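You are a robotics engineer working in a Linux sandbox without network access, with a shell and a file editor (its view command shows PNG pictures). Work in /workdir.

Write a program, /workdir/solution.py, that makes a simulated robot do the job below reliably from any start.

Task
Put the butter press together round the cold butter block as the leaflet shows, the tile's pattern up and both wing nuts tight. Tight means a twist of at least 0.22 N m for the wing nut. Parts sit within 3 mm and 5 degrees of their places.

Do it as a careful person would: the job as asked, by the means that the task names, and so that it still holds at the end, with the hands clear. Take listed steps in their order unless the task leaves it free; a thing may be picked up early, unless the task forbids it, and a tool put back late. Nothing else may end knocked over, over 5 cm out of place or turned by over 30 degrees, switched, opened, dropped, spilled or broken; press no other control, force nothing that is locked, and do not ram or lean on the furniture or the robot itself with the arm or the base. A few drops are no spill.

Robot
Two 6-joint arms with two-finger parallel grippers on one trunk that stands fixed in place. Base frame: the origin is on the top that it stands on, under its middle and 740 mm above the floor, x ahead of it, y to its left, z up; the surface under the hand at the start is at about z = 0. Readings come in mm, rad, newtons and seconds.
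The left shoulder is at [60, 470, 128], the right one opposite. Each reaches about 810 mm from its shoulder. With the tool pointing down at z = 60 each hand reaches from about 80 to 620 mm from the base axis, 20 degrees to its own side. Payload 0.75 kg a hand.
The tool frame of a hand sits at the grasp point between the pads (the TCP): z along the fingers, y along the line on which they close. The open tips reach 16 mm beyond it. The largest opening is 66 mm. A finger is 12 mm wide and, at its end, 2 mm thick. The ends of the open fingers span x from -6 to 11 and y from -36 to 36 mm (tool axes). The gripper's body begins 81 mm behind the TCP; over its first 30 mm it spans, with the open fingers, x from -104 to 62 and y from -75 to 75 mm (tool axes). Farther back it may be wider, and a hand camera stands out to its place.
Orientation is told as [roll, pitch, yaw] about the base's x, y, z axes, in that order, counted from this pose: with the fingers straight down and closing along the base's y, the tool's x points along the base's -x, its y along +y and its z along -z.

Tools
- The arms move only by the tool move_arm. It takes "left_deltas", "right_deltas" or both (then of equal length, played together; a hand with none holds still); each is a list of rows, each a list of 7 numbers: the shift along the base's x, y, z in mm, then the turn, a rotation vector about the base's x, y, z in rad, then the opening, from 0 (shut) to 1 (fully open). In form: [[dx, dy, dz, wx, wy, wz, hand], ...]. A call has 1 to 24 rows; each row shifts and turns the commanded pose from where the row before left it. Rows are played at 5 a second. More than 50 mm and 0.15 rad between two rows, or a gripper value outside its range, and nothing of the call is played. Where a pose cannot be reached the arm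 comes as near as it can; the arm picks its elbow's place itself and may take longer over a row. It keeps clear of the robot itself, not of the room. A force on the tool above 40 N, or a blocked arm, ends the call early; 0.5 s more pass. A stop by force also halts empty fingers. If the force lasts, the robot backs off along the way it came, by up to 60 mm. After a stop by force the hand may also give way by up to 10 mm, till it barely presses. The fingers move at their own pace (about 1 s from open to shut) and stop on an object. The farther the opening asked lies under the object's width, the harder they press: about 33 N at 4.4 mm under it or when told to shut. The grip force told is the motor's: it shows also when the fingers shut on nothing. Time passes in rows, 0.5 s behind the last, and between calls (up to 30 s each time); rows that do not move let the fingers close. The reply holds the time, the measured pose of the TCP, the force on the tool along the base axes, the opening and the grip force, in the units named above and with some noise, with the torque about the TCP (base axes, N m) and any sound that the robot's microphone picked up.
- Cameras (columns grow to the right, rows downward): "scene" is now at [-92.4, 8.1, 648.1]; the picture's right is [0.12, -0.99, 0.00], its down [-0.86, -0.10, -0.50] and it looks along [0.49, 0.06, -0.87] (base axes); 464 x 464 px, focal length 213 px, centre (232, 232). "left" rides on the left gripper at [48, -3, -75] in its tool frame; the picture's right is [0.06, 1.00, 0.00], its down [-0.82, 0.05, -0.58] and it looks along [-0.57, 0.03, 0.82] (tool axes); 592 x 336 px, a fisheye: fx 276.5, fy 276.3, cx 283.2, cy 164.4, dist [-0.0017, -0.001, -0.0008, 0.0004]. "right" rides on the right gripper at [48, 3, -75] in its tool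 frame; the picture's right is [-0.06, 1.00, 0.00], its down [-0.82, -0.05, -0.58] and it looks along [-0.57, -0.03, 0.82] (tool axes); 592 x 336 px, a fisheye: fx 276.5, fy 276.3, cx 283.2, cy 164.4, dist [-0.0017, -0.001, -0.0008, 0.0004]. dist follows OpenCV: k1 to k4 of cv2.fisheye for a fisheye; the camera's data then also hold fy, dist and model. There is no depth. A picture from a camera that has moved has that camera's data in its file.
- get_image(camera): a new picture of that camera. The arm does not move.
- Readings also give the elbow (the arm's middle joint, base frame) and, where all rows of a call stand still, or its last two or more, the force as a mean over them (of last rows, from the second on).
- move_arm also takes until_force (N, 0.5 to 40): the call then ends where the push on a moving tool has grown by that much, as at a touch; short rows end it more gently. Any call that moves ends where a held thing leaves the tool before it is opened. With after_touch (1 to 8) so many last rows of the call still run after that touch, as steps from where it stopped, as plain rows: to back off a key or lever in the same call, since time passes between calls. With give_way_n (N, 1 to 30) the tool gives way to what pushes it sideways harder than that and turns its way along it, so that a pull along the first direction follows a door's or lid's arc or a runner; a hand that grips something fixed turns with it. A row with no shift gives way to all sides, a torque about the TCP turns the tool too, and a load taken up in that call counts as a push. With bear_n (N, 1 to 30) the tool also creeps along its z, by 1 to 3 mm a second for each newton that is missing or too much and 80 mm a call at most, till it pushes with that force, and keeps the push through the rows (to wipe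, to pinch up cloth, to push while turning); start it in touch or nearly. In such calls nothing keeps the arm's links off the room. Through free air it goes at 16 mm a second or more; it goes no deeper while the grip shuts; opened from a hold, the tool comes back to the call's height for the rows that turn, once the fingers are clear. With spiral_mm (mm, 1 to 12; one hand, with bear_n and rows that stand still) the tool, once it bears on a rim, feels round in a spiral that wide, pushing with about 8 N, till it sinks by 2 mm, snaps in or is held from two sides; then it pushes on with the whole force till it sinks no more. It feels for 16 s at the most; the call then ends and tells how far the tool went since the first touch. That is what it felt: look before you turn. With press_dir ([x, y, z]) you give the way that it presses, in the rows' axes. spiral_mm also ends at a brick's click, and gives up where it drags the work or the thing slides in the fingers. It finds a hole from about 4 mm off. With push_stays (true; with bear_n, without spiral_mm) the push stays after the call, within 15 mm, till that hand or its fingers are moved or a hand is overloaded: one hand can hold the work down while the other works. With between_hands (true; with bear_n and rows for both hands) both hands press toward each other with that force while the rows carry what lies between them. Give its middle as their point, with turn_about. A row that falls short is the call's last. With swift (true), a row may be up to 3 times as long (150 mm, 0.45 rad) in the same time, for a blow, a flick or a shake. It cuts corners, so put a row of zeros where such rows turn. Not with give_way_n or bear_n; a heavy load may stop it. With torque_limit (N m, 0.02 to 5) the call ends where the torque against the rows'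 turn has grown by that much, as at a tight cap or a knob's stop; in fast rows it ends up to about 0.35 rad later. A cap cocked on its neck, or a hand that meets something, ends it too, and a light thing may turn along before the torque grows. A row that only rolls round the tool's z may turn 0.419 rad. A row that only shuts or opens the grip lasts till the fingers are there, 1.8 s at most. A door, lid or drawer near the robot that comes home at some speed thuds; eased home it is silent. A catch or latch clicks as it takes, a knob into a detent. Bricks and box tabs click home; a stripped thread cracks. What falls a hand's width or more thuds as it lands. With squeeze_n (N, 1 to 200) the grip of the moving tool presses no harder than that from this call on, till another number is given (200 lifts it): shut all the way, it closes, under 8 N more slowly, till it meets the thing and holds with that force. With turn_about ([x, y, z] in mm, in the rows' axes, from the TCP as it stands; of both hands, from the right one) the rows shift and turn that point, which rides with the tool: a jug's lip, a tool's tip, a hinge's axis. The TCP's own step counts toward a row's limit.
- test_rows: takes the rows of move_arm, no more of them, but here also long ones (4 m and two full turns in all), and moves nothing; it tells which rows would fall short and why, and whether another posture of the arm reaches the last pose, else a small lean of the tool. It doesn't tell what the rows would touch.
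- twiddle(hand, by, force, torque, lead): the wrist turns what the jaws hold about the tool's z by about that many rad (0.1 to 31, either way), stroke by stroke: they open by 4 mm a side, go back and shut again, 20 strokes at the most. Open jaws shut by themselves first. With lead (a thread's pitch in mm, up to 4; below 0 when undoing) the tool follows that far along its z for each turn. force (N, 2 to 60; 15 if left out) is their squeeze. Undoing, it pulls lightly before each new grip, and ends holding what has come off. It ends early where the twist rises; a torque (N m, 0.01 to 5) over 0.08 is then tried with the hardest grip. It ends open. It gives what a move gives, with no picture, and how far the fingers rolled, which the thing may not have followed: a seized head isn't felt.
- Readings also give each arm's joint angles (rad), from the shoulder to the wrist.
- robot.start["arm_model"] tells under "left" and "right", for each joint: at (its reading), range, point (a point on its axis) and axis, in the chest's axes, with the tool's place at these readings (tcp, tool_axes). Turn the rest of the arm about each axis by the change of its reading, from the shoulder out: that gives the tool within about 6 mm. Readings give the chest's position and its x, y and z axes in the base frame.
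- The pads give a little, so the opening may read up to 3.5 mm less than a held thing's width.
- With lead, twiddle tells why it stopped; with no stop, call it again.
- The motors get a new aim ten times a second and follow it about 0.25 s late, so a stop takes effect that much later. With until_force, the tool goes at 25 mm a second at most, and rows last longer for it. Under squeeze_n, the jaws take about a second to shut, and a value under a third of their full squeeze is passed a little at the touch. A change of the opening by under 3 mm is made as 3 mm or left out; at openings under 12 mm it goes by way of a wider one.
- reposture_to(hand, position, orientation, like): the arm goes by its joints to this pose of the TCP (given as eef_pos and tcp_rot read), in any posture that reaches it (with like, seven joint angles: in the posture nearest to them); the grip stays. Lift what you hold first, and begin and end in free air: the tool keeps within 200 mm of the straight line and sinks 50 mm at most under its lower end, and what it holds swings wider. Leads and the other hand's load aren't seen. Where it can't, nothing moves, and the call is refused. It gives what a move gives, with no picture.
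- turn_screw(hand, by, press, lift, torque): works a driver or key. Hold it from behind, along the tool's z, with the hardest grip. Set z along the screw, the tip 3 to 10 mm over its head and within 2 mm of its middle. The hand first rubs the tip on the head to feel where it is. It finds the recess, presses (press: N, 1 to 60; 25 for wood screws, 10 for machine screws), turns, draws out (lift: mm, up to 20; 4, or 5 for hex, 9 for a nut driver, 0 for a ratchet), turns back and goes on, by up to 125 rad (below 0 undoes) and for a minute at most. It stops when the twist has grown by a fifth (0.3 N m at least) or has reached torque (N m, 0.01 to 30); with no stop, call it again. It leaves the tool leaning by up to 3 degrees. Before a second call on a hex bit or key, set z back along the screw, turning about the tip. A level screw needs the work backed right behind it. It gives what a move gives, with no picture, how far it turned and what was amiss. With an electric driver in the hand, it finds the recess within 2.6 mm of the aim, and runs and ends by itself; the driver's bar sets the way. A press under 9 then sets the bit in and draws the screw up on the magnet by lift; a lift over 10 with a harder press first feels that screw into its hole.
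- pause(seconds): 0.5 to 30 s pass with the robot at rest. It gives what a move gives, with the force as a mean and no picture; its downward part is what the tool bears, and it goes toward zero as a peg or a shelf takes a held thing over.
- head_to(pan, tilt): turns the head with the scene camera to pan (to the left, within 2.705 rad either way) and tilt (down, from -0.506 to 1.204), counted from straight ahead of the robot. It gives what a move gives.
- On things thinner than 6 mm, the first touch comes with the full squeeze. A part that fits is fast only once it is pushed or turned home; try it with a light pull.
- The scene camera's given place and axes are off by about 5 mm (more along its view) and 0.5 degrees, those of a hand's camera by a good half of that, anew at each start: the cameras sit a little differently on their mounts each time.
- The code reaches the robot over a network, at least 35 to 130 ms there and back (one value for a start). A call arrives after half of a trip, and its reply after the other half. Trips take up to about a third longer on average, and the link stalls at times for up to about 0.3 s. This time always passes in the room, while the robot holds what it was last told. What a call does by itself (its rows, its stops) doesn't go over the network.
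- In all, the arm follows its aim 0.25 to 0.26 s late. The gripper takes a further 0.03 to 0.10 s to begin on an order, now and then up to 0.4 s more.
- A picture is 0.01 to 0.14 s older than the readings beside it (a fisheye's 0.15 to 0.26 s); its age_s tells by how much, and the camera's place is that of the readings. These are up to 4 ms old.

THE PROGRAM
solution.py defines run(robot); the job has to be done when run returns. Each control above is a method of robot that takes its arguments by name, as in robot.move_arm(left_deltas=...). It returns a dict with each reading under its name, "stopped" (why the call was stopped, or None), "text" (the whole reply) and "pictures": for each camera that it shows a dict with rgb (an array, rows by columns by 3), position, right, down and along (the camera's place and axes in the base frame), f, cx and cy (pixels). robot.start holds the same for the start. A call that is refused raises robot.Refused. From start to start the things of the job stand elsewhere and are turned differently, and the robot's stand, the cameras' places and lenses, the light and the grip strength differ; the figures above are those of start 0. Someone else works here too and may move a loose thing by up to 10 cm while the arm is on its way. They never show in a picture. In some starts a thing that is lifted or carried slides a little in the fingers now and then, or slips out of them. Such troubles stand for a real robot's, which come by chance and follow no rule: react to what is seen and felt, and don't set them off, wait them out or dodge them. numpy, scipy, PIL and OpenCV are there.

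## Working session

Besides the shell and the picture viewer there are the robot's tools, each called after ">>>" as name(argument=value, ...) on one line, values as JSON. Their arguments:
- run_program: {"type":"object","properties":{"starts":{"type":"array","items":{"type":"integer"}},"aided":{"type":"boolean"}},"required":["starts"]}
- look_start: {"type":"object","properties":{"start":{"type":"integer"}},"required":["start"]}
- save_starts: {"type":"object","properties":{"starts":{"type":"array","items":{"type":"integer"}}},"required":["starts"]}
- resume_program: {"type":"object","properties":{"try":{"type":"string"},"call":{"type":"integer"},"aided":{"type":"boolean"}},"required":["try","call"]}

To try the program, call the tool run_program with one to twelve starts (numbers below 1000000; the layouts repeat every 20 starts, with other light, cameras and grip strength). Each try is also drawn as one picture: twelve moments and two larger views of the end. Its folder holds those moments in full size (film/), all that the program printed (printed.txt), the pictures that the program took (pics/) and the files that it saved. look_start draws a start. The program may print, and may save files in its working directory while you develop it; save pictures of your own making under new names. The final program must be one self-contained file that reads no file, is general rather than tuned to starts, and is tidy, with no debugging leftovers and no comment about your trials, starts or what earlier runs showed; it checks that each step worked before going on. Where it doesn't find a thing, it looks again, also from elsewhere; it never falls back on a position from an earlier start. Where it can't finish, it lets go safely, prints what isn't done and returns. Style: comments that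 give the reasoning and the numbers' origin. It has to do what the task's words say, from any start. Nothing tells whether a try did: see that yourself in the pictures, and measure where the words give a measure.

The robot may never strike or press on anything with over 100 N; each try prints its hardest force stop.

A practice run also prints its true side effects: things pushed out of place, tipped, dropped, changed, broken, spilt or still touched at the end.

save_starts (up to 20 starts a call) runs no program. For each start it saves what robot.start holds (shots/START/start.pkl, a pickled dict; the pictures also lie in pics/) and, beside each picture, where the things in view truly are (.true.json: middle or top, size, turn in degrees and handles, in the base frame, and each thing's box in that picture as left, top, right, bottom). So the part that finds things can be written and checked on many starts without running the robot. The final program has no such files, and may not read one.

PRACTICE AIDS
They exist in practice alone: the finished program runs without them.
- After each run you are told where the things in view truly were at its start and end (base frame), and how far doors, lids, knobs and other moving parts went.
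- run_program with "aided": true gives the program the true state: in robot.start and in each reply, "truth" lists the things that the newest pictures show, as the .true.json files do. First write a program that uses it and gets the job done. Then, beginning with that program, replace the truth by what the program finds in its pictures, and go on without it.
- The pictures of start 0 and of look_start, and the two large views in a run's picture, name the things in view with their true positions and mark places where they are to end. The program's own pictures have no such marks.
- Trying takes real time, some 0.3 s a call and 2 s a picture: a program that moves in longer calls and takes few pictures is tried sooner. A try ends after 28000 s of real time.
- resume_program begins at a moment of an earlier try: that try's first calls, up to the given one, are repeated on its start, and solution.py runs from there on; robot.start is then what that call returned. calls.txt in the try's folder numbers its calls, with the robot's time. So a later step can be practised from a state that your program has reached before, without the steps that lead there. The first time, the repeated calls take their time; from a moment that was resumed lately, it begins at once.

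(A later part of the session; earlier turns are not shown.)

```bash
cd /workdir; cat dev/p1_arm.py dev/p2_vision.py
```

```text
from collections import namedtuple
from dataclasses import dataclass
from functools import lru_cache
from itertools import product

import cv2
import numpy as np
from scipy.optimize import least_squares
from scipy.spatial.transform import Rotation
np.set_printoptions(precision=2, suppress=True, linewidth=170)  # DEV
def mm(p): return (six(p) * [1e3, 1e3, 1e3, 1, 1, 1]).round(1)  # DEV
def log(*a): print(*[round(float(x), 2) if isinstance(x, (float, np.floating)) else x for x in a])  # DEV
class DEV: draw = save = truth = staticmethod(lambda *a: None)  # DEV


class Mishap(Exception):
    """A step did not go as planned. It may be tried again."""


class Slip(Mishap):
    """The robot has felt something leave its fingers."""


# ---------------------------------------------------------------------------
# Poses: 4 x 4 matrices, in mm and rad
# ---------------------------------------------------------------------------


def pose(rotation=np.eye(3), place=(0, 0, 0)):
    result = np.eye(4)
    result[:3, :3], result[:3, 3] = rotation, place
    return result


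def shift(x=0, y=0, z=0):
    return pose(place=(x, y, z))


def turn(x=0, y=0, z=0):
    """The turn by a rotation vector."""
    return pose(cv2.Rodrigues(np.array([x, y, z], float))[0])


def nudge(step):
    """The pose for six numbers: a rotation vector and a shift."""
    return shift(*step[3:]) @ turn(*step[:3])


def six(p):
    """The inverse of nudge."""
    return np.r_[Rotation.from_matrix(p[:3, :3]).as_rotvec(), p[:3, 3]]


def inv(p):
    return pose(p[:3, :3].T, -p[:3, :3].T @ p[:3, 3])


def apply(p, points):
    return np.asarray(points, float) @ p[:3, :3].T + p[:3, 3]


def heading(p):
    return np.arctan2(p[1, 0], p[0, 0])


def flat(p):
    """A pose, set level on the table."""
    return shift(*p[:2, 3]) @ turn(z=heading(p))


def slope(p):
    """The angle between a pose's z and the vertical."""
    return np.arccos(np.clip(p[2, 2], -1, 1))


def distance(a, b):
    return np.linalg.norm(a[:3, 3] - b[:3, 3])


def between(a, b, share):
    step = six(inv(a) @ b)
    return a @ nudge(share * step)


def ring(count, span=2 * np.pi):
    """Turns about z, spread evenly."""
    return [turn(z=span * i / count) for i in range(count)]


def pointing_down(yaw=0, lean=0):
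    """The tool's turn when it faces along yaw, its fingers leaning ahead."""
    return turn(z=yaw) @ turn(y=np.pi - lean)


# ---------------------------------------------------------------------------
# The arms
# ---------------------------------------------------------------------------

# Link lengths and joint ranges as in robot.start["arm_model"]. Here the
# shoulder and elbow angles count from the upright and the straight arm.
UPPER_ARM, FOREARM, WRIST_TO_TCP = 305.9, 300.0, 200.0
JOINT_LOW = np.array([-3.0, -1.55, 0.22, -2.0, 0.25, -2.98])
JOINT_HIGH = np.array([3.0, 1.38, 2.85, 2.0, 2.12, 2.98])
FULL_OPENING = 66.0
# A joint stays where it is while its command is within about 0.01 rad (the
# shoulder) or 0.006 rad (the others). These steps cross that band both ways.
TAKE_UP = np.array([0.020, 0.030, 0.016, 0.020, 0.020, 0.025])


class Arm:
    """One arm. Poses given to it and by it are true ones, as far as its joint
    offsets are known; `aim` is the command, in the robot's own terms."""

    def __init__(self, robot, side, readings):
        self.robot, self.side, self.readings = robot, side, readings
        model = robot.start["arm_model"][side]
        self.shoulder = np.add(model["point"][1], robot.start["chest position"])
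        self.offsets = np.zeros(6)
        self.aim = self.sent = self.read()
        self.opening = FULL_OPENING

    def forward(self, q):
        upper = turn(z=q[0]) @ turn(y=q[1])
        fore = upper @ turn(y=q[2])
        tool = fore @ turn(z=q[3]) @ turn(y=q[4]) @ turn(z=q[5])
        tool[:3, 3] = (self.shoulder + UPPER_ARM * upper[:3, 2]
                       + FOREARM * fore[:3, 2] + WRIST_TO_TCP * tool[:3, 2])
        return tool

    def stretch(self, tool):
        """The distance from the shoulder to the wrist."""
        return np.linalg.norm(apply(tool, (0, 0, -WRIST_TO_TCP)) - self.shoulder)

    def joints(self, tool):
        """Joint angles for a pose; out of reach, those of the straight arm."""
        x, y, z = apply(tool, (0, 0, -WRIST_TO_TCP)) - self.shoulder
        cosine = (x * x + y * y + z * z - UPPER_ARM ** 2 - FOREARM ** 2) / (2 * UPPER_ARM * FOREARM)
        elbow = np.arccos(np.clip(cosine, -1, 1))
        swing = np.arctan2(y, x)
        lift = np.arctan2(np.hypot(x, y), z) - np.arctan2(
            FOREARM * np.sin(elbow), UPPER_ARM + FOREARM * np.cos(elbow))
        wrist = (turn(z=swing) @ turn(y=lift + elbow))[:3, :3].T @ tool[:3, :3]
        return np.array([swing, lift, elbow, np.arctan2(wrist[1, 2], wrist[0, 2]),
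                         np.arccos(np.clip(wrist[2, 2], -1, 1)), np.arctan2(wrist[2, 1], -wrist[2, 0])])

    def reaches(self, tool):
        q = self.joints(tool) - self.offsets
        return bool(np.all(q > JOINT_LOW) and np.all(q < JOINT_HIGH))

    def read(self):
        roll_pitch_yaw = self.readings[self.side + "_tcp_rot"]
        return pose(Rotation.from_euler("xyz", roll_pitch_yaw).as_matrix(),
                    self.readings[self.side + "_eef_pos"]) @ pointing_down()

    def true(self, read):
        return self.forward(self.joints(read) + self.offsets)

    def command(self, tool):
        return self.forward(self.joints(tool) - self.offsets)

    @property
    def tool(self):
        return self.true(self.read())

    @property
    def width(self):
        return self.readings[self.side + "_gripper_width"]

    @property
    def force(self):
        return np.array(self.readings[self.side + "_wrist_force"])

    @property
    def twist(self):
        """The torque against a clockwise turn, seen from above."""
        return self.readings[self.side + "_torque"][2]

    def send(self, steps, opening, **options):
        """Plays rows of six numbers. Tells whether a torque limit ended them;
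        any other stop is a mishap."""
        if opening is not None:
            self.opening = float(np.clip(opening, 0, FULL_OPENING))
        for first in range(0, len(steps), 24):
            rows = [[*map(float, step), self.opening / FULL_OPENING] for step in steps[first:first + 24]]
            try:
                self.readings.update(self.robot.move_arm(**{self.side + "_deltas": rows}, **options))
            except self.robot.Refused as refusal:
                self.readings["stopped"] = str(refusal)
            for row in rows:
                self.sent = turn(*row[3:6]) @ self.sent
            stopped = self.readings["stopped"] or ""
            if stopped or "out of reach" in self.readings["text"]:
                # Either way the robot's command is no longer the one sent.
                short, self.aim, self.sent = distance(self.aim, self.read()), self.read(), self.read()
                log("  !", self.robot.n, stopped[:90], short)
                if "torque grew" in stopped:
                    return True
                if stopped or short > 25:
                    raise (Slip if "left the tool" in stopped else Mishap)(stopped or "a place is out of reach")
                break
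        return False

    def play(self, aims, opening=None, still=0, pace=40.0, **options):
        """Runs through commanded poses, at most `pace` mm a row, and then
        stands still for some rows."""
        steps = []
        for aim in aims:
            spin = six(aim @ inv(self.aim))[:3]
            count = int(max(distance(aim, self.aim) / pace, np.linalg.norm(spin) / 0.14)) + 1
            steps += [np.r_[aim[:3, 3] - self.aim[:3, 3], spin] / count] * count
            self.aim = aim
        return self.send(steps + [np.zeros(6)] * still, opening, **options)

    def roll(self, angle, pace, opening=None, sink=0.0, still=0, **options):
        """Turns the last joint alone, at most `pace` rad a row."""
        count = int(abs(angle) / pace) + 1
        self.aim = shift(z=-sink) @ self.aim @ turn(z=angle)
        steps = [np.r_[0, 0, -sink, angle * self.sent[:3, 2]] / count] * count
        return self.send(steps + [np.zeros(6)] * still, opening, **options)

    def swing(self, start, goal):
        """Poses from one to another with all joints moving evenly, which
        stays within reach and within the joints' ranges."""
        a, b = self.joints(start), self.joints(goal)
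        count = int(np.max(np.abs(b - a) / [0.06, 0.06, 0.08, 0.12, 0.12, 0.12])) + 1
        return [self.forward(a + (b - a) * (i + 1) / count) for i in range(count)]
from p1_arm import *  # DEV

# ---------------------------------------------------------------------------
# Shapes, and fitting their edges to a picture
# ---------------------------------------------------------------------------


class Shape:
    """A solid of plates (a convex outline in x and z, counterclockwise, and its
    two faces' y) and upright cylinders (x, y, radius, z0, z1), less cuts and
    bores of the same kinds, with points strewn along its edges."""

    def __init__(self, plates=(), rounds=(), cuts=(), bores=(), lines=(), spacing=3.0):
        self.rounds = np.reshape([*rounds, *bores], (-1, 5)).astype(float)
        self.signs = np.repeat([1, -1, 1, -1], [len(plates), len(cuts), len(rounds), len(bores)])
        self.flanks, self.spacing = rounds, spacing
        faces, seams = [], []
        for outline, *sides in (*plates, *cuts):
            near, far = (np.insert(np.array(outline, float), 1, y, axis=1) for y in sides)
            along = np.roll(near, -1, axis=0) - near
            out = np.cross((0, 1, 0), along) / np.linalg.norm(along, axis=1, keepdims=True)
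            planes = np.r_[np.c_[out, np.sum(out * near, 1)], [(0, -1, 0, -sides[0]), (0, 1, 0, sides[1])]]
            faces.append(np.resize(planes, (8, 4)))
            for i in range(len(near)):
                seams += [(near[i], near[i] + along[i], out[i], planes[-2, :3]),
                          (far[i], far[i] + along[i], out[i], planes[-1, :3]), (near[i], far[i], out[i], out[i - 1])]
        self.faces = np.reshape(faces, (-1, 8, 4))
        points, ways = [], []
        for a, b, first, second in seams:
            on, way = self.strew(a, b)
            keep = self.is_edge(on, first, second)
            points.append(on[keep]), ways.append(way[keep])
        for x, y, radius, *levels in self.rounds:
            angle = np.linspace(0, 2 * np.pi, max(16, int(2 * np.pi * radius / spacing)), False)
            out = np.c_[np.cos(angle), np.sin(angle), 0 * angle]
            for z in levels:
                on = radius * out + (x, y, z)
                keep = self.is_edge(on, out, np.eye(3)[2])
                points.append(on[keep]), ways.append(np.cross(out, (0, 0, 1))[keep])
        for ends in lines:
            on, way = self.strew(*np.array(ends, float))
            points.append(on), ways.append(way)
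        self.points, self.ways = np.vstack(points), np.vstack(ways)
        self.middle, self.half = (self.points.min(0) + self.points.max(0)) / 2, np.ptp(self.points, axis=0) / 2

    def strew(self, a, b):
        length = np.linalg.norm(b - a)
        count = max(2, int(length / self.spacing))
        share = (np.arange(count)[:, None] + 0.5) / count
        return a + share * (b - a), np.tile((b - a) / length, (count, 1))

    def across_faces(self, vectors):
        return np.tensordot(vectors, self.faces[..., :3], (1, 2))

    def holds(self, points):
        p = points[:, None]
        in_plate = np.all(self.across_faces(points) < self.faces[..., 3], axis=2)
        x, y, radius, low, high = self.rounds.T
        in_round = (np.hypot(p[..., 0] - x, p[..., 1] - y) < radius) & (p[..., 2] > low) & (p[..., 2] < high)
        return np.c_[in_plate, in_round] @ self.signs > 0

    def is_edge(self, points, a, b):
        """Of the four quarters round a true edge, one or three are solid."""
        return sum(self.holds(points + 0.1 * (i * a + j * b)) * 1 for i in (-1, 1) for j in (-1, 1)) % 2 == 1

    def hides(self, points, eye):
        """Whether the line of sight to each point runs through the solid."""
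        p, ray = points[:, None], (eye - points + 1e-6)[:, None]
        outward = self.across_faces(ray[:, 0])
        cross = (self.faces[..., 3] - self.across_faces(points)) / outward
        enter, leave = np.where(outward < 0, cross, 0).max(2), np.where(outward > 0, cross, 1).min(2)
        off, flat = p[..., :2] - self.rounds[:, :2], ray[..., :2]
        square = np.sum(flat * flat, 2)
        middle = -np.sum(off * flat, 2) / square
        half = np.sqrt(np.maximum(middle ** 2 - (np.sum(off * off, 2) - self.rounds[:, 2] ** 2) / square, 0))
        a, b = (self.rounds[:, 3] - p[..., 2]) / ray[..., 2], (self.rounds[:, 4] - p[..., 2]) / ray[..., 2]
        enter = np.c_[enter, np.maximum(middle - half, np.minimum(a, b))]
        leave = np.c_[leave, np.minimum(middle + half, np.maximum(a, b))]
        inside = np.maximum(np.minimum(leave, 1) - np.maximum(enter, 0), 0) @ self.signs
        return inside * np.linalg.norm(ray[:, 0], axis=1) > 0.3

    def edges(self, eye):
        """The edge points that an eye sees, and the way the edge runs at each."""
        points, ways = [self.points], [self.ways]
        for x, y, radius, low, high in self.flanks:
            toward = np.arctan2(eye[1] - y, eye[0] - x)
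            aside = np.arccos(min(1, radius / (np.hypot(eye[0] - x, eye[1] - y) + 1e-6)))
            for angle in (toward - aside, toward + aside):
                foot = np.array([x + radius * np.cos(angle), y + radius * np.sin(angle), 0])
                on, way = self.strew(foot + (0, 0, low), foot + (0, 0, high))
                points.append(on), ways.append(way)
        points, ways = np.vstack(points), np.vstack(ways)
        seen = ~self.hides(points, eye)
        return points[seen], ways[seen]


def sample(image, pixels, how=cv2.INTER_LINEAR):
    """The image's values at an array of pixel places (a by b by 2)."""
    return cv2.remap(image, pixels.astype(np.float32), None, how)


# A fit's pose; the share of the edges in view that agree with it; the share
# of the edges that are in view; and what it tells, as an information matrix.
Fit = namedtuple("Fit", "place score share told")
# A tint is a range of red less green and one of green less blue, both as
# shares of the sum of the three.
ANY_TINT = (-1.0, 1.0), (-1.0, 1.0)


class Picture:
    """A hand camera's picture, and where the camera was."""

    def __init__(self, data, camera=np.eye(4)):
        self.data, self.camera, self.rgb = data, camera, data["rgb"]
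        self.focal, self.centre = np.float32([[data["f"], data["fy"]], [data["cx"], data["cy"]]])
        self.dist = np.float32(data["dist"])
        # The lens leaves the corners black, beyond about 1.06 rad from the axis.
        self.free = np.zeros(self.rgb.shape[:2], np.uint8)
        cv2.circle(self.free, tuple(map(int, self.centre)), int(1.06 * data["f"]), 1, -1)
        self.free[:3] = self.free[-3:] = self.free[:, :3] = self.free[:, -3:] = 0
        # Shapes, with their poses, that may stand in front of what is looked for.
        self.others = []

    def project(self, points):
        return self.lens(apply(inv(self.camera), points))

    def lens(self, points):
        """Pixels of points in the camera's axes, by OpenCV's fisheye model."""
        radius = np.hypot(points[..., 0], points[..., 1]) + 1e-9
        angle = np.arctan2(radius, points[..., 2])
        k, square = self.dist, np.minimum(angle * angle, 1.7)
        bent = angle * (1 + square * (k[0] + square * (k[1] + square * (k[2] + square * k[3]))))
        return points[..., :2] * (bent / radius)[..., None] * self.focal + self.centre

    def cover(self, points, margin=3):
        """The free part of the picture, less the outline round these points."""
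        hull = cv2.convexHull(np.rint(self.project(points)).astype(np.int32))
        free = cv2.fillConvexPoly(self.free.copy(), hull, 0)
        return cv2.polylines(free, [hull], True, 0, 2 * margin)

    def outline(self, shape, place):
        """A shape's edge points in free view, their pixels and normals, and
        their share of all that face the camera."""
        points, ways = shape.edges((inv(place) @ self.camera)[:3, 3])
        pixels = self.project(apply(place, points))
        along = self.project(apply(place, points + 0.1 * ways)) - pixels
        along /= np.linalg.norm(along, axis=1, keepdims=True) + 1e-12
        seen = sample(self.free, pixels[None], cv2.INTER_NEAREST)[0] > 0
        for other, where in self.others:
            seen[seen] = ~other.hides(apply(inv(where) @ place, points[seen]), (inv(where) @ self.camera)[:3, 3])
        return points[seen], pixels[seen], along[seen] @ [[0, 1], [-1, 0]], seen.mean()

    def near(self, tint):
        """1 within 3 px of a tint, else 0."""
        red, green, blue = cv2.GaussianBlur(np.float32(self.rgb), (0, 0), 1).transpose(2, 0, 1)
        chroma = np.dstack([red - green, green - blue]) / (red + green + blue + 30)[..., None]
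        return cv2.dilate(cv2.inRange(chroma, *zip(*tint)), np.ones((7, 7))) / np.float32(255)

    @lru_cache(maxsize=12)
    def slopes(self, blur=0):
        """The slopes of the three colours to the right and downward. They
        count against the brightness round them, so that shade hides no edge."""
        if blur:
            return [cv2.GaussianBlur(image, (0, 0), blur) for image in self.slopes()]
        rgb = np.float32(self.rgb)
        smooth = cv2.GaussianBlur(rgb, (0, 0), 0.7)
        gain = 20 / (cv2.GaussianBlur(rgb @ np.full(3, 1 / 3, np.float32), (0, 0), 6)[..., None] + 40)
        return [cv2.Sobel(smooth, -1, 1, 0) * gain, cv2.Sobel(smooth, -1, 0, 1) * gain]

    def match(self, pixels, normals, reach):
        """For each edge point, how far along its normal the picture has an
        edge (a near and strong one is preferred), how clear that is, and on
        which side it is brighter."""
        steps = np.arange(-2 * reach - 1, 2 * reach + 1.1, 0.5)
        across = pixels[:, None] + steps[:, None] * normals[:, None]
        along = normals[:, None] @ [[0, 1], [-1, 0]]
        slope_across = sum(sample(image, across + offset * along, cv2.INTER_CUBIC) * normals[:, axis, None, None]
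                           for offset in (-1, 0, 1) for axis, image in enumerate(self.slopes()))
        strength = np.linalg.norm(slope_across, axis=2) / 3
        before, here, after = strength[:, :-2], strength[:, 1:-1], strength[:, 2:]
        merit = ((here > before) & (here >= after)) * here / (here + 10) * np.exp(-0.5 * (steps[1:-1] / reach) ** 2)
        best = np.arange(len(pixels)), merit.argmax(1)
        before, here, after, found = before[best], here[best], after[best], merit[best] > 0
        offset = steps[best[1] + 1] + found * 0.25 * (before - after) / np.minimum(before - 2 * here + after, -1e-6)
        bright_side = slope_across[best[0], best[1] + 1].sum(1) / (27 ** 0.5 * here + 1e-6)
        return offset, found * here ** 2 / (here ** 2 + 25), bright_side


def fit(pictures, shape, guess, doubt, start=None, farthest=2.5):
    """The pose near a guess at which a shape's edges lie on the pictures'.
    `doubt` is the guess's spread: three turns and three shifts, along the
    shape's axes and about its middle."""
    # A seventh unknown is how far bright faces spill over their edges, in px.
    place, prior = guess if start is None else start, np.diag(1 / np.square([*doubt, 0.25]))
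    middle = shift(*shape.middle)
    for reach in (*np.geomspace(farthest, 1, int(2 * farthest) + 1), 1):
        rows, shares = [], []
        for picture in pictures:
            points, pixels, normals, share = picture.outline(shape, place)
            shares.append(share)
            if len(points) >= 12:
                offset, clear, bright_side = picture.match(pixels, normals, reach)
                moved = picture.project(apply(place, points[:, None] + 0.01 * np.eye(3)))
                pull = np.einsum("nij,nj->ni", moved - pixels[:, None], normals) / 0.01
                # Neighbouring points err alike, so all count as 60 of 0.4 px.
                worth = np.full(len(points), min(1, 60 / len(points)) / 0.4 ** 2)
                rows.append(np.c_[offset, clear, worth, np.cross(points - shape.middle, pull), pull, -bright_side])
        if not rows:
            return Fit(guess, 0.0, 0.0, np.zeros((6, 6)))
        (offset, clear, worth), jacobian = np.vstack(rows)[:, :3].T, np.vstack(rows)[:, 3:]
        step, away = np.zeros(7), np.r_[six(inv(guess @ middle) @ place @ middle), 0]
        for _ in range(3):
            weight = worth * clear / (1 + (2 * (offset - jacobian @ step) / reach) ** 2)
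            told = jacobian.T @ (weight[:, None] * jacobian)
            step = np.linalg.solve(told + prior, jacobian.T @ (weight * offset) - prior @ away)
        place = place @ middle @ nudge(step[:6]) @ inv(middle)
    return Fit(place, float(np.mean(clear * np.exp(-(offset - jacobian @ step) ** 2))), max(shares), told[:6, :6])


def lattice(pictures, shape, guess, doubt, size=20000, tries=4):
    """Tries a lattice of poses out to twice the doubt. Returns the best few
    that differ, as (merit, pose), and the lattice's pitch in px."""
    views = []
    for picture in pictures:
        points, pixels, normals, _ = picture.outline(shape, guess)
        if len(points) >= 12:
            every = slice(None, None, len(points) * len(pictures) // 120 + 1)
            views.append((picture, points[every] - shape.middle, pixels[every], normals[every]))
    if not views:
        return [(0.0, guess)], 1.5
    middle = guess @ shift(*shape.middle)
    # How the points move across their edges with each of the six freedoms;
    # the lattice runs along the mixes of these that move them most.
    moves = np.vstack([np.transpose([np.sum((picture.project(apply(middle @ nudge(step), points)) - pixels) * normals, 1)
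                                     for step in 0.01 * np.diag(doubt)]) / 0.01
                       for picture, points, pixels, normals in views])
    _, sizes, mixes = np.linalg.svd(moves / np.sqrt(len(moves)), full_matrices=False)
    pitch = 1.5
    while np.prod(2 * np.rint(2 * sizes / pitch) + 1) > size:
        pitch *= 1.05
    grid = np.meshgrid(*[np.arange(-n, n + 1) * 2 / (n + 0.5) for n in np.rint(2 * sizes / pitch)])
    mixed = np.stack(grid, -1).reshape(-1, 6)
    steps = mixed @ mixes * doubt
    spun = Rotation.from_rotvec(steps[:, :3]).as_matrix()
    merit = np.zeros(len(steps))
    for (picture, points, _, normals), first in product(views, range(0, len(steps), 1000)):
        some, seen = slice(first, first + 1000), inv(picture.camera) @ middle
        where = picture.lens(np.float32(points) @ np.float32(seen[:3, :3] @ spun[some]).transpose(0, 2, 1)
                             + np.float32(apply(seen, steps[some, None, 3:])))
        across = sum(sample(image, where) * np.float32(normals[:, axis, None])
                     for axis, image in enumerate(picture.slopes(round(2 * pitch) / 4)))
        strength = np.sqrt(np.einsum("ijk,ijk->ij", across, across))
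        free = sample(picture.free, where, cv2.INTER_NEAREST)
        merit[some] += np.where(free, strength / (strength + 12 / pitch), 0.2).sum(1) / len(moves)
    found = []
    for _ in range(min(tries, len(merit))):
        best = merit.argmax()
        found.append((merit[best], middle @ nudge(steps[best]) @ shift(*-shape.middle)))
        merit[np.linalg.norm((mixed - mixed[best]) * sizes, axis=1) < 2.5] = 0
    return found, pitch


def search(pictures, shape, guess, doubt, tries=4, size=20000):
    """As fit, for a guess too rough for it."""
    starts, pitch = lattice(pictures, shape, guess, doubt, size, tries)
    return best_of(fit(pictures, shape, guess, doubt, start, pitch + 1) for _, start in starts)


def best_of(fits):
    return max(fits, key=lambda found: found.score)


def orient(pictures, shape, middle, turns, doubt, tries=5):
    """As search, for a thing that may lie in any of several ways."""
    starts = [(*found[0], pitch) for found, pitch in (
        lattice(pictures, shape, shift(*middle) @ way @ shift(*-shape.middle), doubt, 1500, 1) for way in turns)]
    starts.sort(key=lambda start: -start[0])
    return best_of(search(pictures, shape, place, np.multiply(doubt, [1, 1, 1, 0.5, 0.5, 0.5]), 2, 3000)
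                   for _, place, _ in starts[:tries])


def edge_maps(pictures, grid, tint):
    """How clear an edge of each of eight directions, beside a tint, is at each
    point of a grid in the room. In the mean over the pictures, only edges that
    really lie at the grid's height stay sharp."""
    total, count = np.zeros((8, *grid.shape[:2]), np.float32), np.zeros(grid.shape[:2], np.float32)
    for picture in pictures:
        pixels = picture.project(grid).astype(np.float32)
        steep = picture.camera[2, 3] - grid[..., 2] > 0.65 * np.linalg.norm(grid[..., :2] - picture.camera[:2, 3], axis=2)
        free = steep & (sample(picture.free, pixels, cv2.INTER_NEAREST) > 0)
        # The picture's slopes, turned from its own axes to the grid's.
        slopes = [sample(image, pixels)[free] for image in picture.slopes()]
        ways = [np.gradient(pixels, axis=axis)[free] for axis in (0, 1)]
        scale = np.sqrt(np.sum(np.square(ways), (0, 2)) / 2)[:, None] + 1e-6
        gx, gy = ((slopes[0] * way[:, :1] + slopes[1] * way[:, 1:]) / scale for way in ways)
        xx, xy, yy = np.sum([gx * gx, gx * gy, gy * gy], 2) * sample(picture.near(tint), pixels)[free]
        for i, angle in enumerate(np.arange(8) * np.pi / 8):
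            along = np.maximum((xx - yy) * np.cos(2 * angle) + 2 * xy * np.sin(2 * angle), 0) / (xx + yy + 60)
            total[i][free] += along * along
        count += free
    return (total + 0.02) / (count + 0.3)


def scan(pictures, shape, attitude, ground, count, turns=2, tint=ANY_TINT):
    """The likeliest poses of a shape on a grid of ground points, by the
    outline that it has from above. Returns (merit, pose) pairs."""
    cell = ground[1, 0, 0] - ground[0, 0, 0]
    attitude = shift(*-apply(attitude, shape.middle) * (1, 1, 0) - (0, 0, apply(attitude, shape.points)[:, 2].min())) @ attitude
    points, ways = shape.edges(apply(inv(attitude), (0, 0, 5000)))
    points, ways = apply(attitude, points), ways @ attitude[:3, :3].T
    level = np.percentile(points[:, 2], 75)
    keep = np.flatnonzero((np.abs(points[:, 2] - level) < 6) & (np.abs(ways[:, 2]) < 0.5))
    keep = keep[::len(keep) // 70 + 1]
    reach = int(np.linalg.norm(points[keep, :2], axis=1).max() / cell) + 2
    maps = [np.pad(cv2.GaussianBlur(cv2.dilate(image, np.ones((2, 2))), (0, 0), 0.6), reach)
            for image in edge_maps(pictures, ground + (0, 0, level), tint)]
    rows, columns = ground.shape[:2]
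    yaws = np.linspace(0, 2 * np.pi / turns, int(4 * reach / turns) + 1, False)
    best, best_yaw = np.zeros((2, rows, columns), np.float32)
    for yaw in yaws:
        cells = np.rint(apply(turn(z=yaw), points[keep])[:, :2] / cell).astype(int) + reach
        bins = np.rint((np.arctan2(ways[keep, 1], ways[keep, 0]) + yaw) * 8 / np.pi + 4).astype(int) % 8
        merit = sum(maps[i][row:row + rows, column:column + columns] for i, (row, column) in zip(bins, cells)) / len(keep)
        best_yaw[merit > best], best = yaw, np.maximum(merit, best)
    found = []
    for _ in range(count):
        row, column = np.unravel_index(best.argmax(), best.shape)
        found.append((best[row, column], shift(*ground[row, column]) @ turn(z=best_yaw[row, column]) @ attitude))
        cv2.circle(best, (int(column), int(row)), int(20 / cell), 0, -1)
    return found
```

```bash
cd /workdir; cat dev/p3_parts.py dev/p4_hand.py
```

```text
from p2_vision import *  # DEV

# ---------------------------------------------------------------------------
# The parts. Sizes in mm, measured in the hand cameras' pictures. Each part's
# origin is under its middle, with x along its length and z up.
# ---------------------------------------------------------------------------

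BOTH = (-1, 1)
MAT_TOP, BASE_TOP, FLOOR, ROD_TOP = 8.0, 30.0, 22.0, 136.5
# A nut slides down a rod's bare end to the thread, and is screwed to the collar.
THREAD_TOP, COLLAR_TOP, PITCH = 125.5, 118.0, 1.25
ROD_X, SLOT_Y, NOTCH_X, HOLE_X, HOLE_Y = 100.0, 34.0, 56.0, 28.0, 48.0


def box(half_x, half_y, low, high, x=0.0, y=0.0):
    return [(x - half_x, low), (x + half_x, low), (x + half_x, high), (x - half_x, high)], y - half_y, y + half_y


BASE = Shape([box(125, 68, 3, BASE_TOP)],
             rounds=[(i * ROD_X, 0, 3.8, BASE_TOP, ROD_TOP) for i in BOTH],
             cuts=[box(49.5, 25.3, FLOOR, BASE_TOP)] + [box(78.5, 6.45, FLOOR, BASE_TOP, y=i * SLOT_Y) for i in BOTH],
             bores=[(i * HOLE_X, j * HOLE_Y, 4.8, 12, BASE_TOP) for i in BOTH for j in BOTH], spacing=4)
# The tile's twelve printed ovals, as short tangents, fix its pose better than
# its pale outline does, and they show only while the pattern is up.
TILE = Shape([box(48.3, 24.6, 0.5, 20)], lines=[
    [(i * x + 4.1 * np.cos(a + da), j * 7.5 + 4.9 * np.sin(a + da), 20) for da in (-0.12, 0.12)]
    for i in BOTH for j in BOTH for x in (12.5, 22.5, 32.5) for a in np.arange(6) * np.pi / 3])
BUTTER = Shape([box(45.1, 23.3, 0.5, 33.3)])
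LONG_BOARD = Shape([box(77.9, 6, 0, 64)], cuts=[box(6.5, 6, 36, 64, x=i * NOTCH_X) for i in BOTH])
END_BOARD = Shape([box(53.8, 6, 0, 56)], cuts=[box(6.6, 6, 0, 28.8, x=i * SLOT_Y) for i in BOTH])
PEG = Shape(rounds=[(0, 0, 4.6, 0, 18), (0, 0, 6.9, 18, 61.7)], spacing=1.5)
BAR = Shape([box(48, 26.4, 0.5, 15.7), box(117.9, 16, 15.7, 30)], bores=[(i * ROD_X, 0, 4.8, 15.7, 30) for i in BOTH])
COLLAR = Shape(rounds=[(0, 0, 13, 0, 12)], bores=[(0, 0, 4.5, 0, 12)], spacing=1.5)
WING = np.array([(7, 2.6), (16.6, 5.3), (22, 13.4), (21, 24), (14, 25), (7, 13)])
NUT = Shape([(WING, -1.5, 1.5), (WING[::-1] * (-1, 1), -1.5, 1.5)], rounds=[(0, 0, 8.6, 0, 12)],
            bores=[(0, 0, 4.2, 0, 12)], spacing=1.5)
MAT = Shape([box(130, 140, 0, MAT_TOP)], spacing=6)
# The leaflet is an A3 card that leans back by 30 degrees. It is known by its
# sides and by its dark plan of the press; its origin is under its foot.
CARD = apply(turn(y=0.53), [(0, y, z) for y in range(-210, 211, 15) for z in range(0, 316, 15)])
LEAFLET = Shape(spacing=5, lines=apply(turn(y=0.53), [[(0, i * 210, 30), (0, i * 210, 200)] for i in BOTH]
                                       + [[(0, y, 16), (0, y, 86)] for y in (-61, -189)]
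                                       + [[(0, -61, z), (0, -189, z)] for z in (16, 86)]))

# A finger in the tool's axes, with y counted outward from its pad: the tip's
# near and far corner, and points far up the outer and the inner edge.
FINGER = np.array([[8.82, 0.34, 17.4], [-0.98, -0.11, 16.2], [18.38, 23.88, -32.6], [-20.82, 5.53, -37.39]])


def finger(points, side, width):
    return (np.asarray(points, float) + (0, width / 2, 0)) * (1, side, 1)


def finger_edges(width):
    lines = []
    for side in BOTH:
        near, far, outer, inner = finger(FINGER, side, width)
        for a, b, first, last in ((near, outer, 0.04, 0.88), (near, far, 0.12, 0.88), (far, inner, 0.04, 1)):
            lines.append((a + first * (b - a), a + last * (b - a)))
    return Shape(lines=lines, spacing=1.5)


def mask_fingers(picture, tool, width):
    """Takes the fingers out of a picture's free part: the blade, and the boss
    and carrier behind it, which fill the picture's lower corners."""
    blade = [*FINGER, (-30, 9, -62), (-30, 40, -66), (20, 4, -48)]
    boss = [(25.5, 0, -42), (25.5, 29, -42), (25.5, 29, -56), (25.5, 0, -56), (20, 29, -36), (20, 0, -36),
            (-5, 4, -66), (0, 70, -68), (20, 50, -62)]
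    for side in BOTH:
        for corners in (blade, boss):
            corners = finger(corners, side, width)
            along = corners[:, None] + np.linspace(0, 1, 5)[:, None, None, None] * (corners - corners[:, None])
            picture.free = picture.cover(apply(tool, along.reshape(-1, 3)))


# The tips' corners, and the corners of the gripper's body and of its camera.
TIP_CORNERS = [(x, 2, 17) for x in (-1, 9)]
BODY_CORNERS = np.array([(x, side * y, z) for side in BOTH for x, y, z in (
    (-104, 30, -81), (-104, 30, -111), (-30, 75, -81), (30, 75, -81), (65, 25, -63), (65, 25, -111))])


def gripper_depth(points, opening):
    """How deep points (tool axes) lie in the room that the gripper takes up,
    the gap between its fingers included. Below zero they lie outside."""
    x, y, back = points[:, 0], np.abs(points[:, 1]), 17 - points[:, 2]
    fingers = [back, 110 - back, x + 1 + 0.37 * back, 9 + 0.3 * back - x, opening / 2 + 2 + 0.46 * back - y]
    body = [back - 90, 230 - back, x + 104, 65 - x, 75 - y]
    return np.maximum(np.min(fingers, 0), np.min(body, 0))


def tips(x=0, y=0, z=0, yaw=0, lean=0):
    """The tool's pose with the middle of its fingertips at a point."""
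    return shift(x, y, z) @ pointing_down(yaw, lean) @ shift(x=-4, z=-17)


@dataclass(eq=False)
class Kind:
    """A kind of part, and how it is found, taken and put in."""
    name: str
    shape: Shape
    side: str               # the hand on whose side it is laid out
    seats: list             # its places, counted from the base
    grip: np.ndarray        # the tool's pose on it for putting it in
    width: float            # its width there
    opening: float          # the fingers' opening on the way to it
    entry: float            # how far over its seat it first meets the press
    hover: float            # how far over its seat it is clear of everything
    loose: float = 2.5      # how far over its seat it may be let go
    foot: float = 0.0       # the height on it that first meets the press
    lean: tuple = (0.02, 0.03)  # how it leans outward, along x and y, to go in
    aside: tuple = (0, 0)   # how far outward it is held meanwhile
    sweep: tuple = (9, 5.5)  # how far it is wiggled, first outward along x
    symmetry: int = 2       # in how many turns about z it looks the same
    turns: int = 2          # in how many turns about z it may go in
    squeeze: float = 200    # the most that it may be squeezed with, in N
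    own_eye: bool = False   # whether the hand that holds it sees it well
    tint: tuple = ANY_TINT
    plain: float = 0.6      # the score of a fit at which it counts as seen
    rests: tuple = ()       # other ways to lie, each with the regrips it needs
    steady: float = 0.1     # how far off such a way it may be set down
    pinches: tuple = ()     # pairs of points at which it can be turned over
    room: float = 14        # by how much the fingers open beyond them

    def __post_init__(self):
        self.rests = [(np.eye(4), 0), *self.rests]
        self.ups = np.array([[*(rest @ spin)[2, :3], regrips] for rest, regrips in self.rests for spin in ring(self.symmetry)])

    def alike(self, rest):
        """In how many turns about the vertical it looks the same at a rest."""
        return self.symmetry if abs(rest[2, 2]) > 0.99 else 1

    def unrest(self, ups):
        """For directions (part axes) that are to point up: 10 for each regrip
        that would be left to do, and up to 4 for being set down askew."""
        askew = np.arccos(np.clip(ups @ self.ups[:, :3].T, -1, 1)) / self.steady
        return np.min(10 * self.ups[:, 3] + 4 * askew + 40 * (askew > 1), -1)


def across(half, *places):
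    """Pinches across y at some (x, z)."""
    return [[(x, -half, z), (x, half, z)] for x, z in places]


def all_round(radius, z):
    return [apply(spin, across(radius, (0, z))[0]) for spin in ring(12, np.pi)]


def ears(inner, outer, z):
    """Pinches between a board's notches and its ends."""
    return [[(i * inner, 0, z), (i * outer, 0, z)] for i in BOTH]


QUARTER = np.pi / 2
ON_END, ON_SIDE = turn(y=QUARTER), turn(x=QUARTER)
# In the leaflet's order. The grips on the tile and the butter lean so that
# the gripper's body passes the rods. The butter breaks under a full grip. The
# pegs are held so that the fingers' narrower side faces the boards.
KINDS = [
    Kind("pattern tile", TILE, "right", [shift(z=FLOOR)], tips(z=10.5, lean=0.19), 50, 66, entry=8, hover=13,
         own_eye=True, plain=0.55, rests=[(ON_END, 1), (ON_SIDE, 2), (turn(y=np.pi), 2)], steady=0.13,
         pinches=across(24.6, (-36, 10), (36, 10)) + [[(x, 0, 0), (x, 0, 20)] for x in (-30, 30)]),
    Kind("butter", BUTTER, "right", [shift(z=42)], tips(z=14, lean=0.1), 48, 66, entry=0, hover=6,
         lean=(0, 0), sweep=(0, 0), squeeze=8, tint=((-0.025, 0.08), (0.035, 1.0)), plain=0.35, rests=[(ON_END, 1), (ON_SIDE, 2)], steady=0.2,
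         pinches=across(23.3, (-25, 17), (25, 17)) + [[(x, 0, 0), (x, 0, 33)] for x in (-20, 20)]),
    Kind("long board", LONG_BOARD, "left", [shift(0, i * SLOT_Y, FLOOR) for i in BOTH], tips(z=54), 12, 30,
         entry=8, hover=60, lean=(0.015, 0.06), aside=(-1, 1.5),
         rests=[(ON_SIDE, 1)], pinches=ears(62.5, 77.9, 52), room=7),
    Kind("end board", END_BOARD, "left", [shift(i * NOTCH_X, 0, BASE_TOP) @ turn(z=QUARTER) for i in BOTH],
         tips(z=45), 12, 30, entry=56, hover=61, loose=22, lean=(0.06, 0.015),
         rests=[(ON_SIDE, 1)], pinches=ears(40.6, 53.8, 12), room=7),
    Kind("peg", PEG, "left", [shift(i * HOLE_X, j * HOLE_Y, 12) @ turn(z=j * QUARTER) for j in BOTH for i in BOTH],
         tips(x=2.5, z=38), 14, 30, entry=18, hover=79, loose=11, lean=(-0.13, 0.01), aside=(2.5, 0.3), sweep=(-9, 0),
         symmetry=24, turns=1, own_eye=True, tint=((0.2, 1.0), (-1.0, 1.0)), plain=0.5,
         rests=[(ON_SIDE, 1)], pinches=all_round(6.9, 45)),
    Kind("plunger bar", BAR, "right", [shift(z=76)], tips(z=18.5), 32, 54,
         entry=45, hover=50, loose=7, foot=15.7, lean=(0.01, 0.06)),
    Kind("collar", COLLAR, "right", [shift(i * ROD_X, 0, 106) @ turn(z=QUARTER) for i in BOTH], tips(z=2), 26, 42,
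         entry=30.5, hover=37, loose=22, lean=(-0.2, 0), aside=(-2.5, 0), sweep=(9, 2), symmetry=24, own_eye=True,
         tint=((-0.02, 0.06), (-0.05, 0.06)), plain=0.5, rests=[(turn(x=0.55), 1), (ON_SIDE, 1)], steady=0.5,
         pinches=all_round(13, 6)),
    Kind("wing nut", NUT, "right", [shift(i * ROD_X, 0, THREAD_TOP) @ turn(z=QUARTER) for i in BOTH], tips(x=-2, z=1.5), 17, 34,
         entry=11, hover=17, loose=4.5, lean=(-0.2, 0), aside=(-2.5, 0), sweep=(9, 2), own_eye=True,
         tint=((-0.02, 0.2), (0.13, 1.0)), plain=0.5, steady=0.55,
         rests=[(ON_SIDE @ turn(z=roll), 1) for roll in (0, 0.35, -0.35)] + [(turn(x=2.05), 1)],
         pinches=[[(-22, 0, 17), (22, 0, 17)], [(0, 0, 0), (0, 0, 12)]]),
]


@dataclass(eq=False)
class Part:
    """A part's pose counts from the robot while it is loose, and from the base
    once it is put in."""
    kind: Kind
    place: np.ndarray

    @property
    def middle(self):
        return apply(self.place, self.kind.shape.middle)

    @property
    def points(self):
        return apply(self.place, self.kind.shape.points)
from p3_parts import *  # DEV

# ---------------------------------------------------------------------------
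# A hand: its camera, its calibration and its moves
# ---------------------------------------------------------------------------

# How far the joints' true angles may lie from their readings (one sigma).
OFFSET_DOUBT = np.array([0.015, 0.012, 0.012, 0.06, 0.03, 0.05])
VERBOSE = False  # DEV
ANY_POSE = np.array([0.1, 0.1, 0.1, 9, 9, 9])
TURN_ROUND = np.array([0, 0.022, 0.008, 0, 0.008, 0])
CLEAR_HEIGHT = ROD_TOP + 30


class Hand(Arm):
    def __init__(self, robot, side, readings):
        super().__init__(robot, side, readings)
        data = robot.start["pictures"][side]
        left, _, right = np.linalg.svd(np.transpose([data["right"], data["down"], data["along"]]))
        self.mount = inv(self.read()) @ pose(left @ right, data["position"])
        # The kind of part that it holds, and that part's pose in the tool's axes.
        self.held, self.grip = None, np.eye(4)
        # The fingers' opening when they took it.
        self.span = 0.0
        # Where this hand sees the base. The two hands differ by some mm.
        self.base = None
        self.outward = np.sign(self.shoulder[1])

    def snap(self):
        picture = Picture(self.robot.get_image(camera=self.side)["pictures"][self.side], self.tool @ self.mount)
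        picture.hand, picture.read, picture.width = self, self.read(), self.width
        return picture

    def look(self):
        picture = self.snap()
        mask_fingers(picture, self.tool, picture.width)
        return picture

    def hold(self, grip):
        """Notes how the load sits. The pads centre it and square it up, so
        only its shifts along them and its turn between them are taken."""
        about = shift(*(self.grip @ shift(*self.held.shape.middle))[:3, 3])
        _, pitch, _, x, _, z = six(inv(about) @ grip @ inv(self.grip) @ about)
        self.grip = about @ nudge([0, pitch, 0, x, 0, z]) @ inv(about) @ self.grip

    def has_lost(self):
        return bool(self.held) and self.width < 0.6 * self.span

    def update(self, pictures):
        """Tells pictures anew where they were taken from."""
        for picture in pictures:
            picture.camera = self.true(picture.read) @ self.mount

    def find_mount(self, pictures):
        """Finds where the camera sits from the open fingers in its pictures.
        In the mean of several, only the fingers stay sharp."""
        mean = Picture(dict(pictures[0].data, rgb=np.mean([p.rgb for p in pictures], 0, np.float32)), self.mount)
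        found = search([mean], finger_edges(pictures[0].width), np.eye(4), [0.005] * 3 + [3] * 3)
        if found.score > 0.6:
            self.mount = inv(found.place) @ self.mount
        self.update(pictures)
        for picture in pictures:
            mask_fingers(picture, self.true(picture.read), picture.width)

    def strain(self, tool):
        """How awkward a pose is for the arm."""
        q = self.joints(tool)
        return 100 * (not self.reaches(tool)) + max(self.stretch(tool) - 560, 0) / 10 + 0.3 * q[5] ** 2 + q[3] ** 2

    @property
    def foot(self):
        """What leads the way down, in the tool's axes."""
        return self.grip @ shift(z=self.held.foot) if self.held else shift(z=17)

    def within_reach(self, aim):
        """A commanded pose, leaned about its foot as far as the arm needs."""
        foot = shift(*(aim @ self.foot)[:3, 3])
        out = aim[:2, 3] - self.shoulder[:2]
        axis = np.array([out[1], -out[0], 0]) / np.linalg.norm(out)
        for lean in np.arange(0, 1.0, 0.01):
            leaned = foot @ turn(*lean * axis) @ inv(foot) @ aim
            if self.stretch(leaned) < 594 and self.joints(leaned)[4] < JOINT_HIGH[4]:
                return leaned
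        return aim

    def play(self, aims, *arguments, **options):
        aims = [self.within_reach(aim) for aim in aims]
        try:
            return super().play(aims, *arguments, **options)
        except Slip:
            # It also stops so for a part that is set down or let go.
            if self.held:
                raise
            return super().play(aims[-1:], *arguments, **options)

    def line(self, start, goal, pitch=30):
        count = int(distance(start, goal) / pitch) + 1
        return [self.within_reach(between(start, goal, (i + 1) / count)) for i in range(count)]

    def raised(self, aim, height):
        """A commanded pose, lifted till fingers and load are above a height."""
        load = [apply(self.grip, self.held.shape.points)] if self.held else []
        lowest = apply(self.true(aim), np.vstack([BODY_CORNERS, TIP_CORNERS, *load]))[:, 2].min()
        return shift(z=max(height - lowest, 0)) @ aim

    def route(self, goal, height):
        """The commanded poses up to a height, across, and down to a pose. The
        way down is slow, so that a force stop would come in time."""
        start, goal = self.aim, self.command(goal)
        up, down = self.line(start, self.raised(start, height)), self.line(goal, self.raised(goal, height), 18)
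        return up, self.swing(up[-1], down[-1]), down[-2::-1] + [self.within_reach(goal)]

    def travel(self, goal, opening=None, height=CLEAR_HEIGHT):
        self.play(sum(self.route(goal, height), []), opening, still=2)

    def park(self):
        spot = shift(260, 450 * self.outward, 260) @ pointing_down()
        if distance(self.tool, spot) > 30:
            self.travel(spot)

    def settle(self, goal, opening=None, rise=10.0, within=0.3, tries=4):
        """Comes to a pose precisely. Friction holds each joint short of its
        command, so every try backs off and lets all joints arrive from the
        side that they keep on the way down; what is missing is added. Arrivals
        scatter by about 0.5 mm, so a small miss is only half believed."""
        goal = self.within_reach(self.command(goal))
        q = self.joints(goal)
        way = np.where(self.joints(shift(z=-10) @ goal) - q < -0.001, -1, 1)
        back = shift(z=rise) @ self.forward(q - way * TAKE_UP)
        for _ in range(tries):
            self.play([back, back] + [between(back, goal, share) for share in (0.55, 0.85, 1)], opening, still=2)
            miss = six(inv(goal @ self.foot) @ self.read() @ self.foot)
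            size = np.linalg.norm(miss * [30, 30, 60, 1, 1, 0.3])
            self.aim = between(goal, self.read(), 1 if size > 2 else 0.5)
            if VERBOSE: print("   settle", (miss * [1e3, 1e3, 1e3, 1, 1, 1]).round(2))  # DEV
            if size < within:
                break

    def slide(self, step, opening=None, pace=10.0, still=2, **options):
        """Shifts the command by a step in the robot's axes."""
        self.play(self.line(self.aim, shift(*step) @ self.aim), opening, still, pace, **options)

    def rise(self, height, pace=8.0):
        """Lifts the tool straight up after a way down. The joints that turn
        round first cross their friction together, else the tool veers by 5 mm."""
        goal, q = self.tool[2, 3] + height, self.joints(self.aim)
        way = np.sign(np.round(self.joints(shift(z=10) @ self.aim) - q, 3))
        start = self.forward(q + way * TURN_ROUND)
        self.play([start] + self.line(start, shift(z=height) @ start), pace=pace, still=0)
        if self.tool[2, 3] < goal - 3:
            self.slide((0, 0, goal - self.tool[2, 3]), pace=pace, still=0)


# One look at a thing: the hand, its joint readings, the thing's middle in the
# tool's axes, and the weights that make a miss there a number of sigmas.
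Sighting = namedtuple("Sighting", "hand joints local weight")


def sighting(picture, shape, found):
    # Beyond a fit's own doubt, the arm's play moves the camera by this much.
    doubt = np.linalg.inv(found.told + 1e-3 * np.eye(6)) + np.diag(np.square([0.002] * 3 + [0.4] * 3))
    return Sighting(picture.hand, picture.hand.joints(picture.read),
                    picture.hand.mount @ inv(picture.camera) @ found.place @ shift(*shape.middle),
                    np.linalg.cholesky(np.linalg.inv(doubt)).T)


def calibrate(hands, things):
    """Finds the joint offsets under which things that lie on the table are
    seen level, at its height, and in one place from every side. Each thing
    comes as its shape and its sightings. Returns their poses."""
    count = 6 * len(hands)
    start = np.r_[np.ravel([hand.offsets for hand in hands]), np.zeros(4 * len(things))]
    scale = np.r_[np.tile(OFFSET_DOUBT, len(hands)), [10, 10, 1, 0.03] * len(things)]

    def seen(view, x):
        return view.hand.forward(view.joints + x[:count].reshape(-1, 6)[hands.index(view.hand)]) @ view.local

    first = [flat(seen(views[0], start) @ shift(*-shape.middle)) for shape, views in things]

    def places(x):
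        return [shift(*step[:3]) @ place @ turn(z=step[3]) for place, step in zip(first, x[count:].reshape(-1, 4))]

    def misses(x):
        result = [(x / scale)[:count], x[count + 2::4]]
        for (shape, views), place in zip(things, places(x)):
            result += [view.weight @ six(inv(seen(view, x)) @ place @ shift(*shape.middle)) for view in views]
        return np.concatenate(result)

    x = least_squares(misses, start, x_scale=scale, loss="soft_l1", f_scale=2, max_nfev=30).x
    for hand, offsets in zip(hands, x[:count].reshape(-1, 6)):
        hand.offsets = offsets
    return places(x)
```

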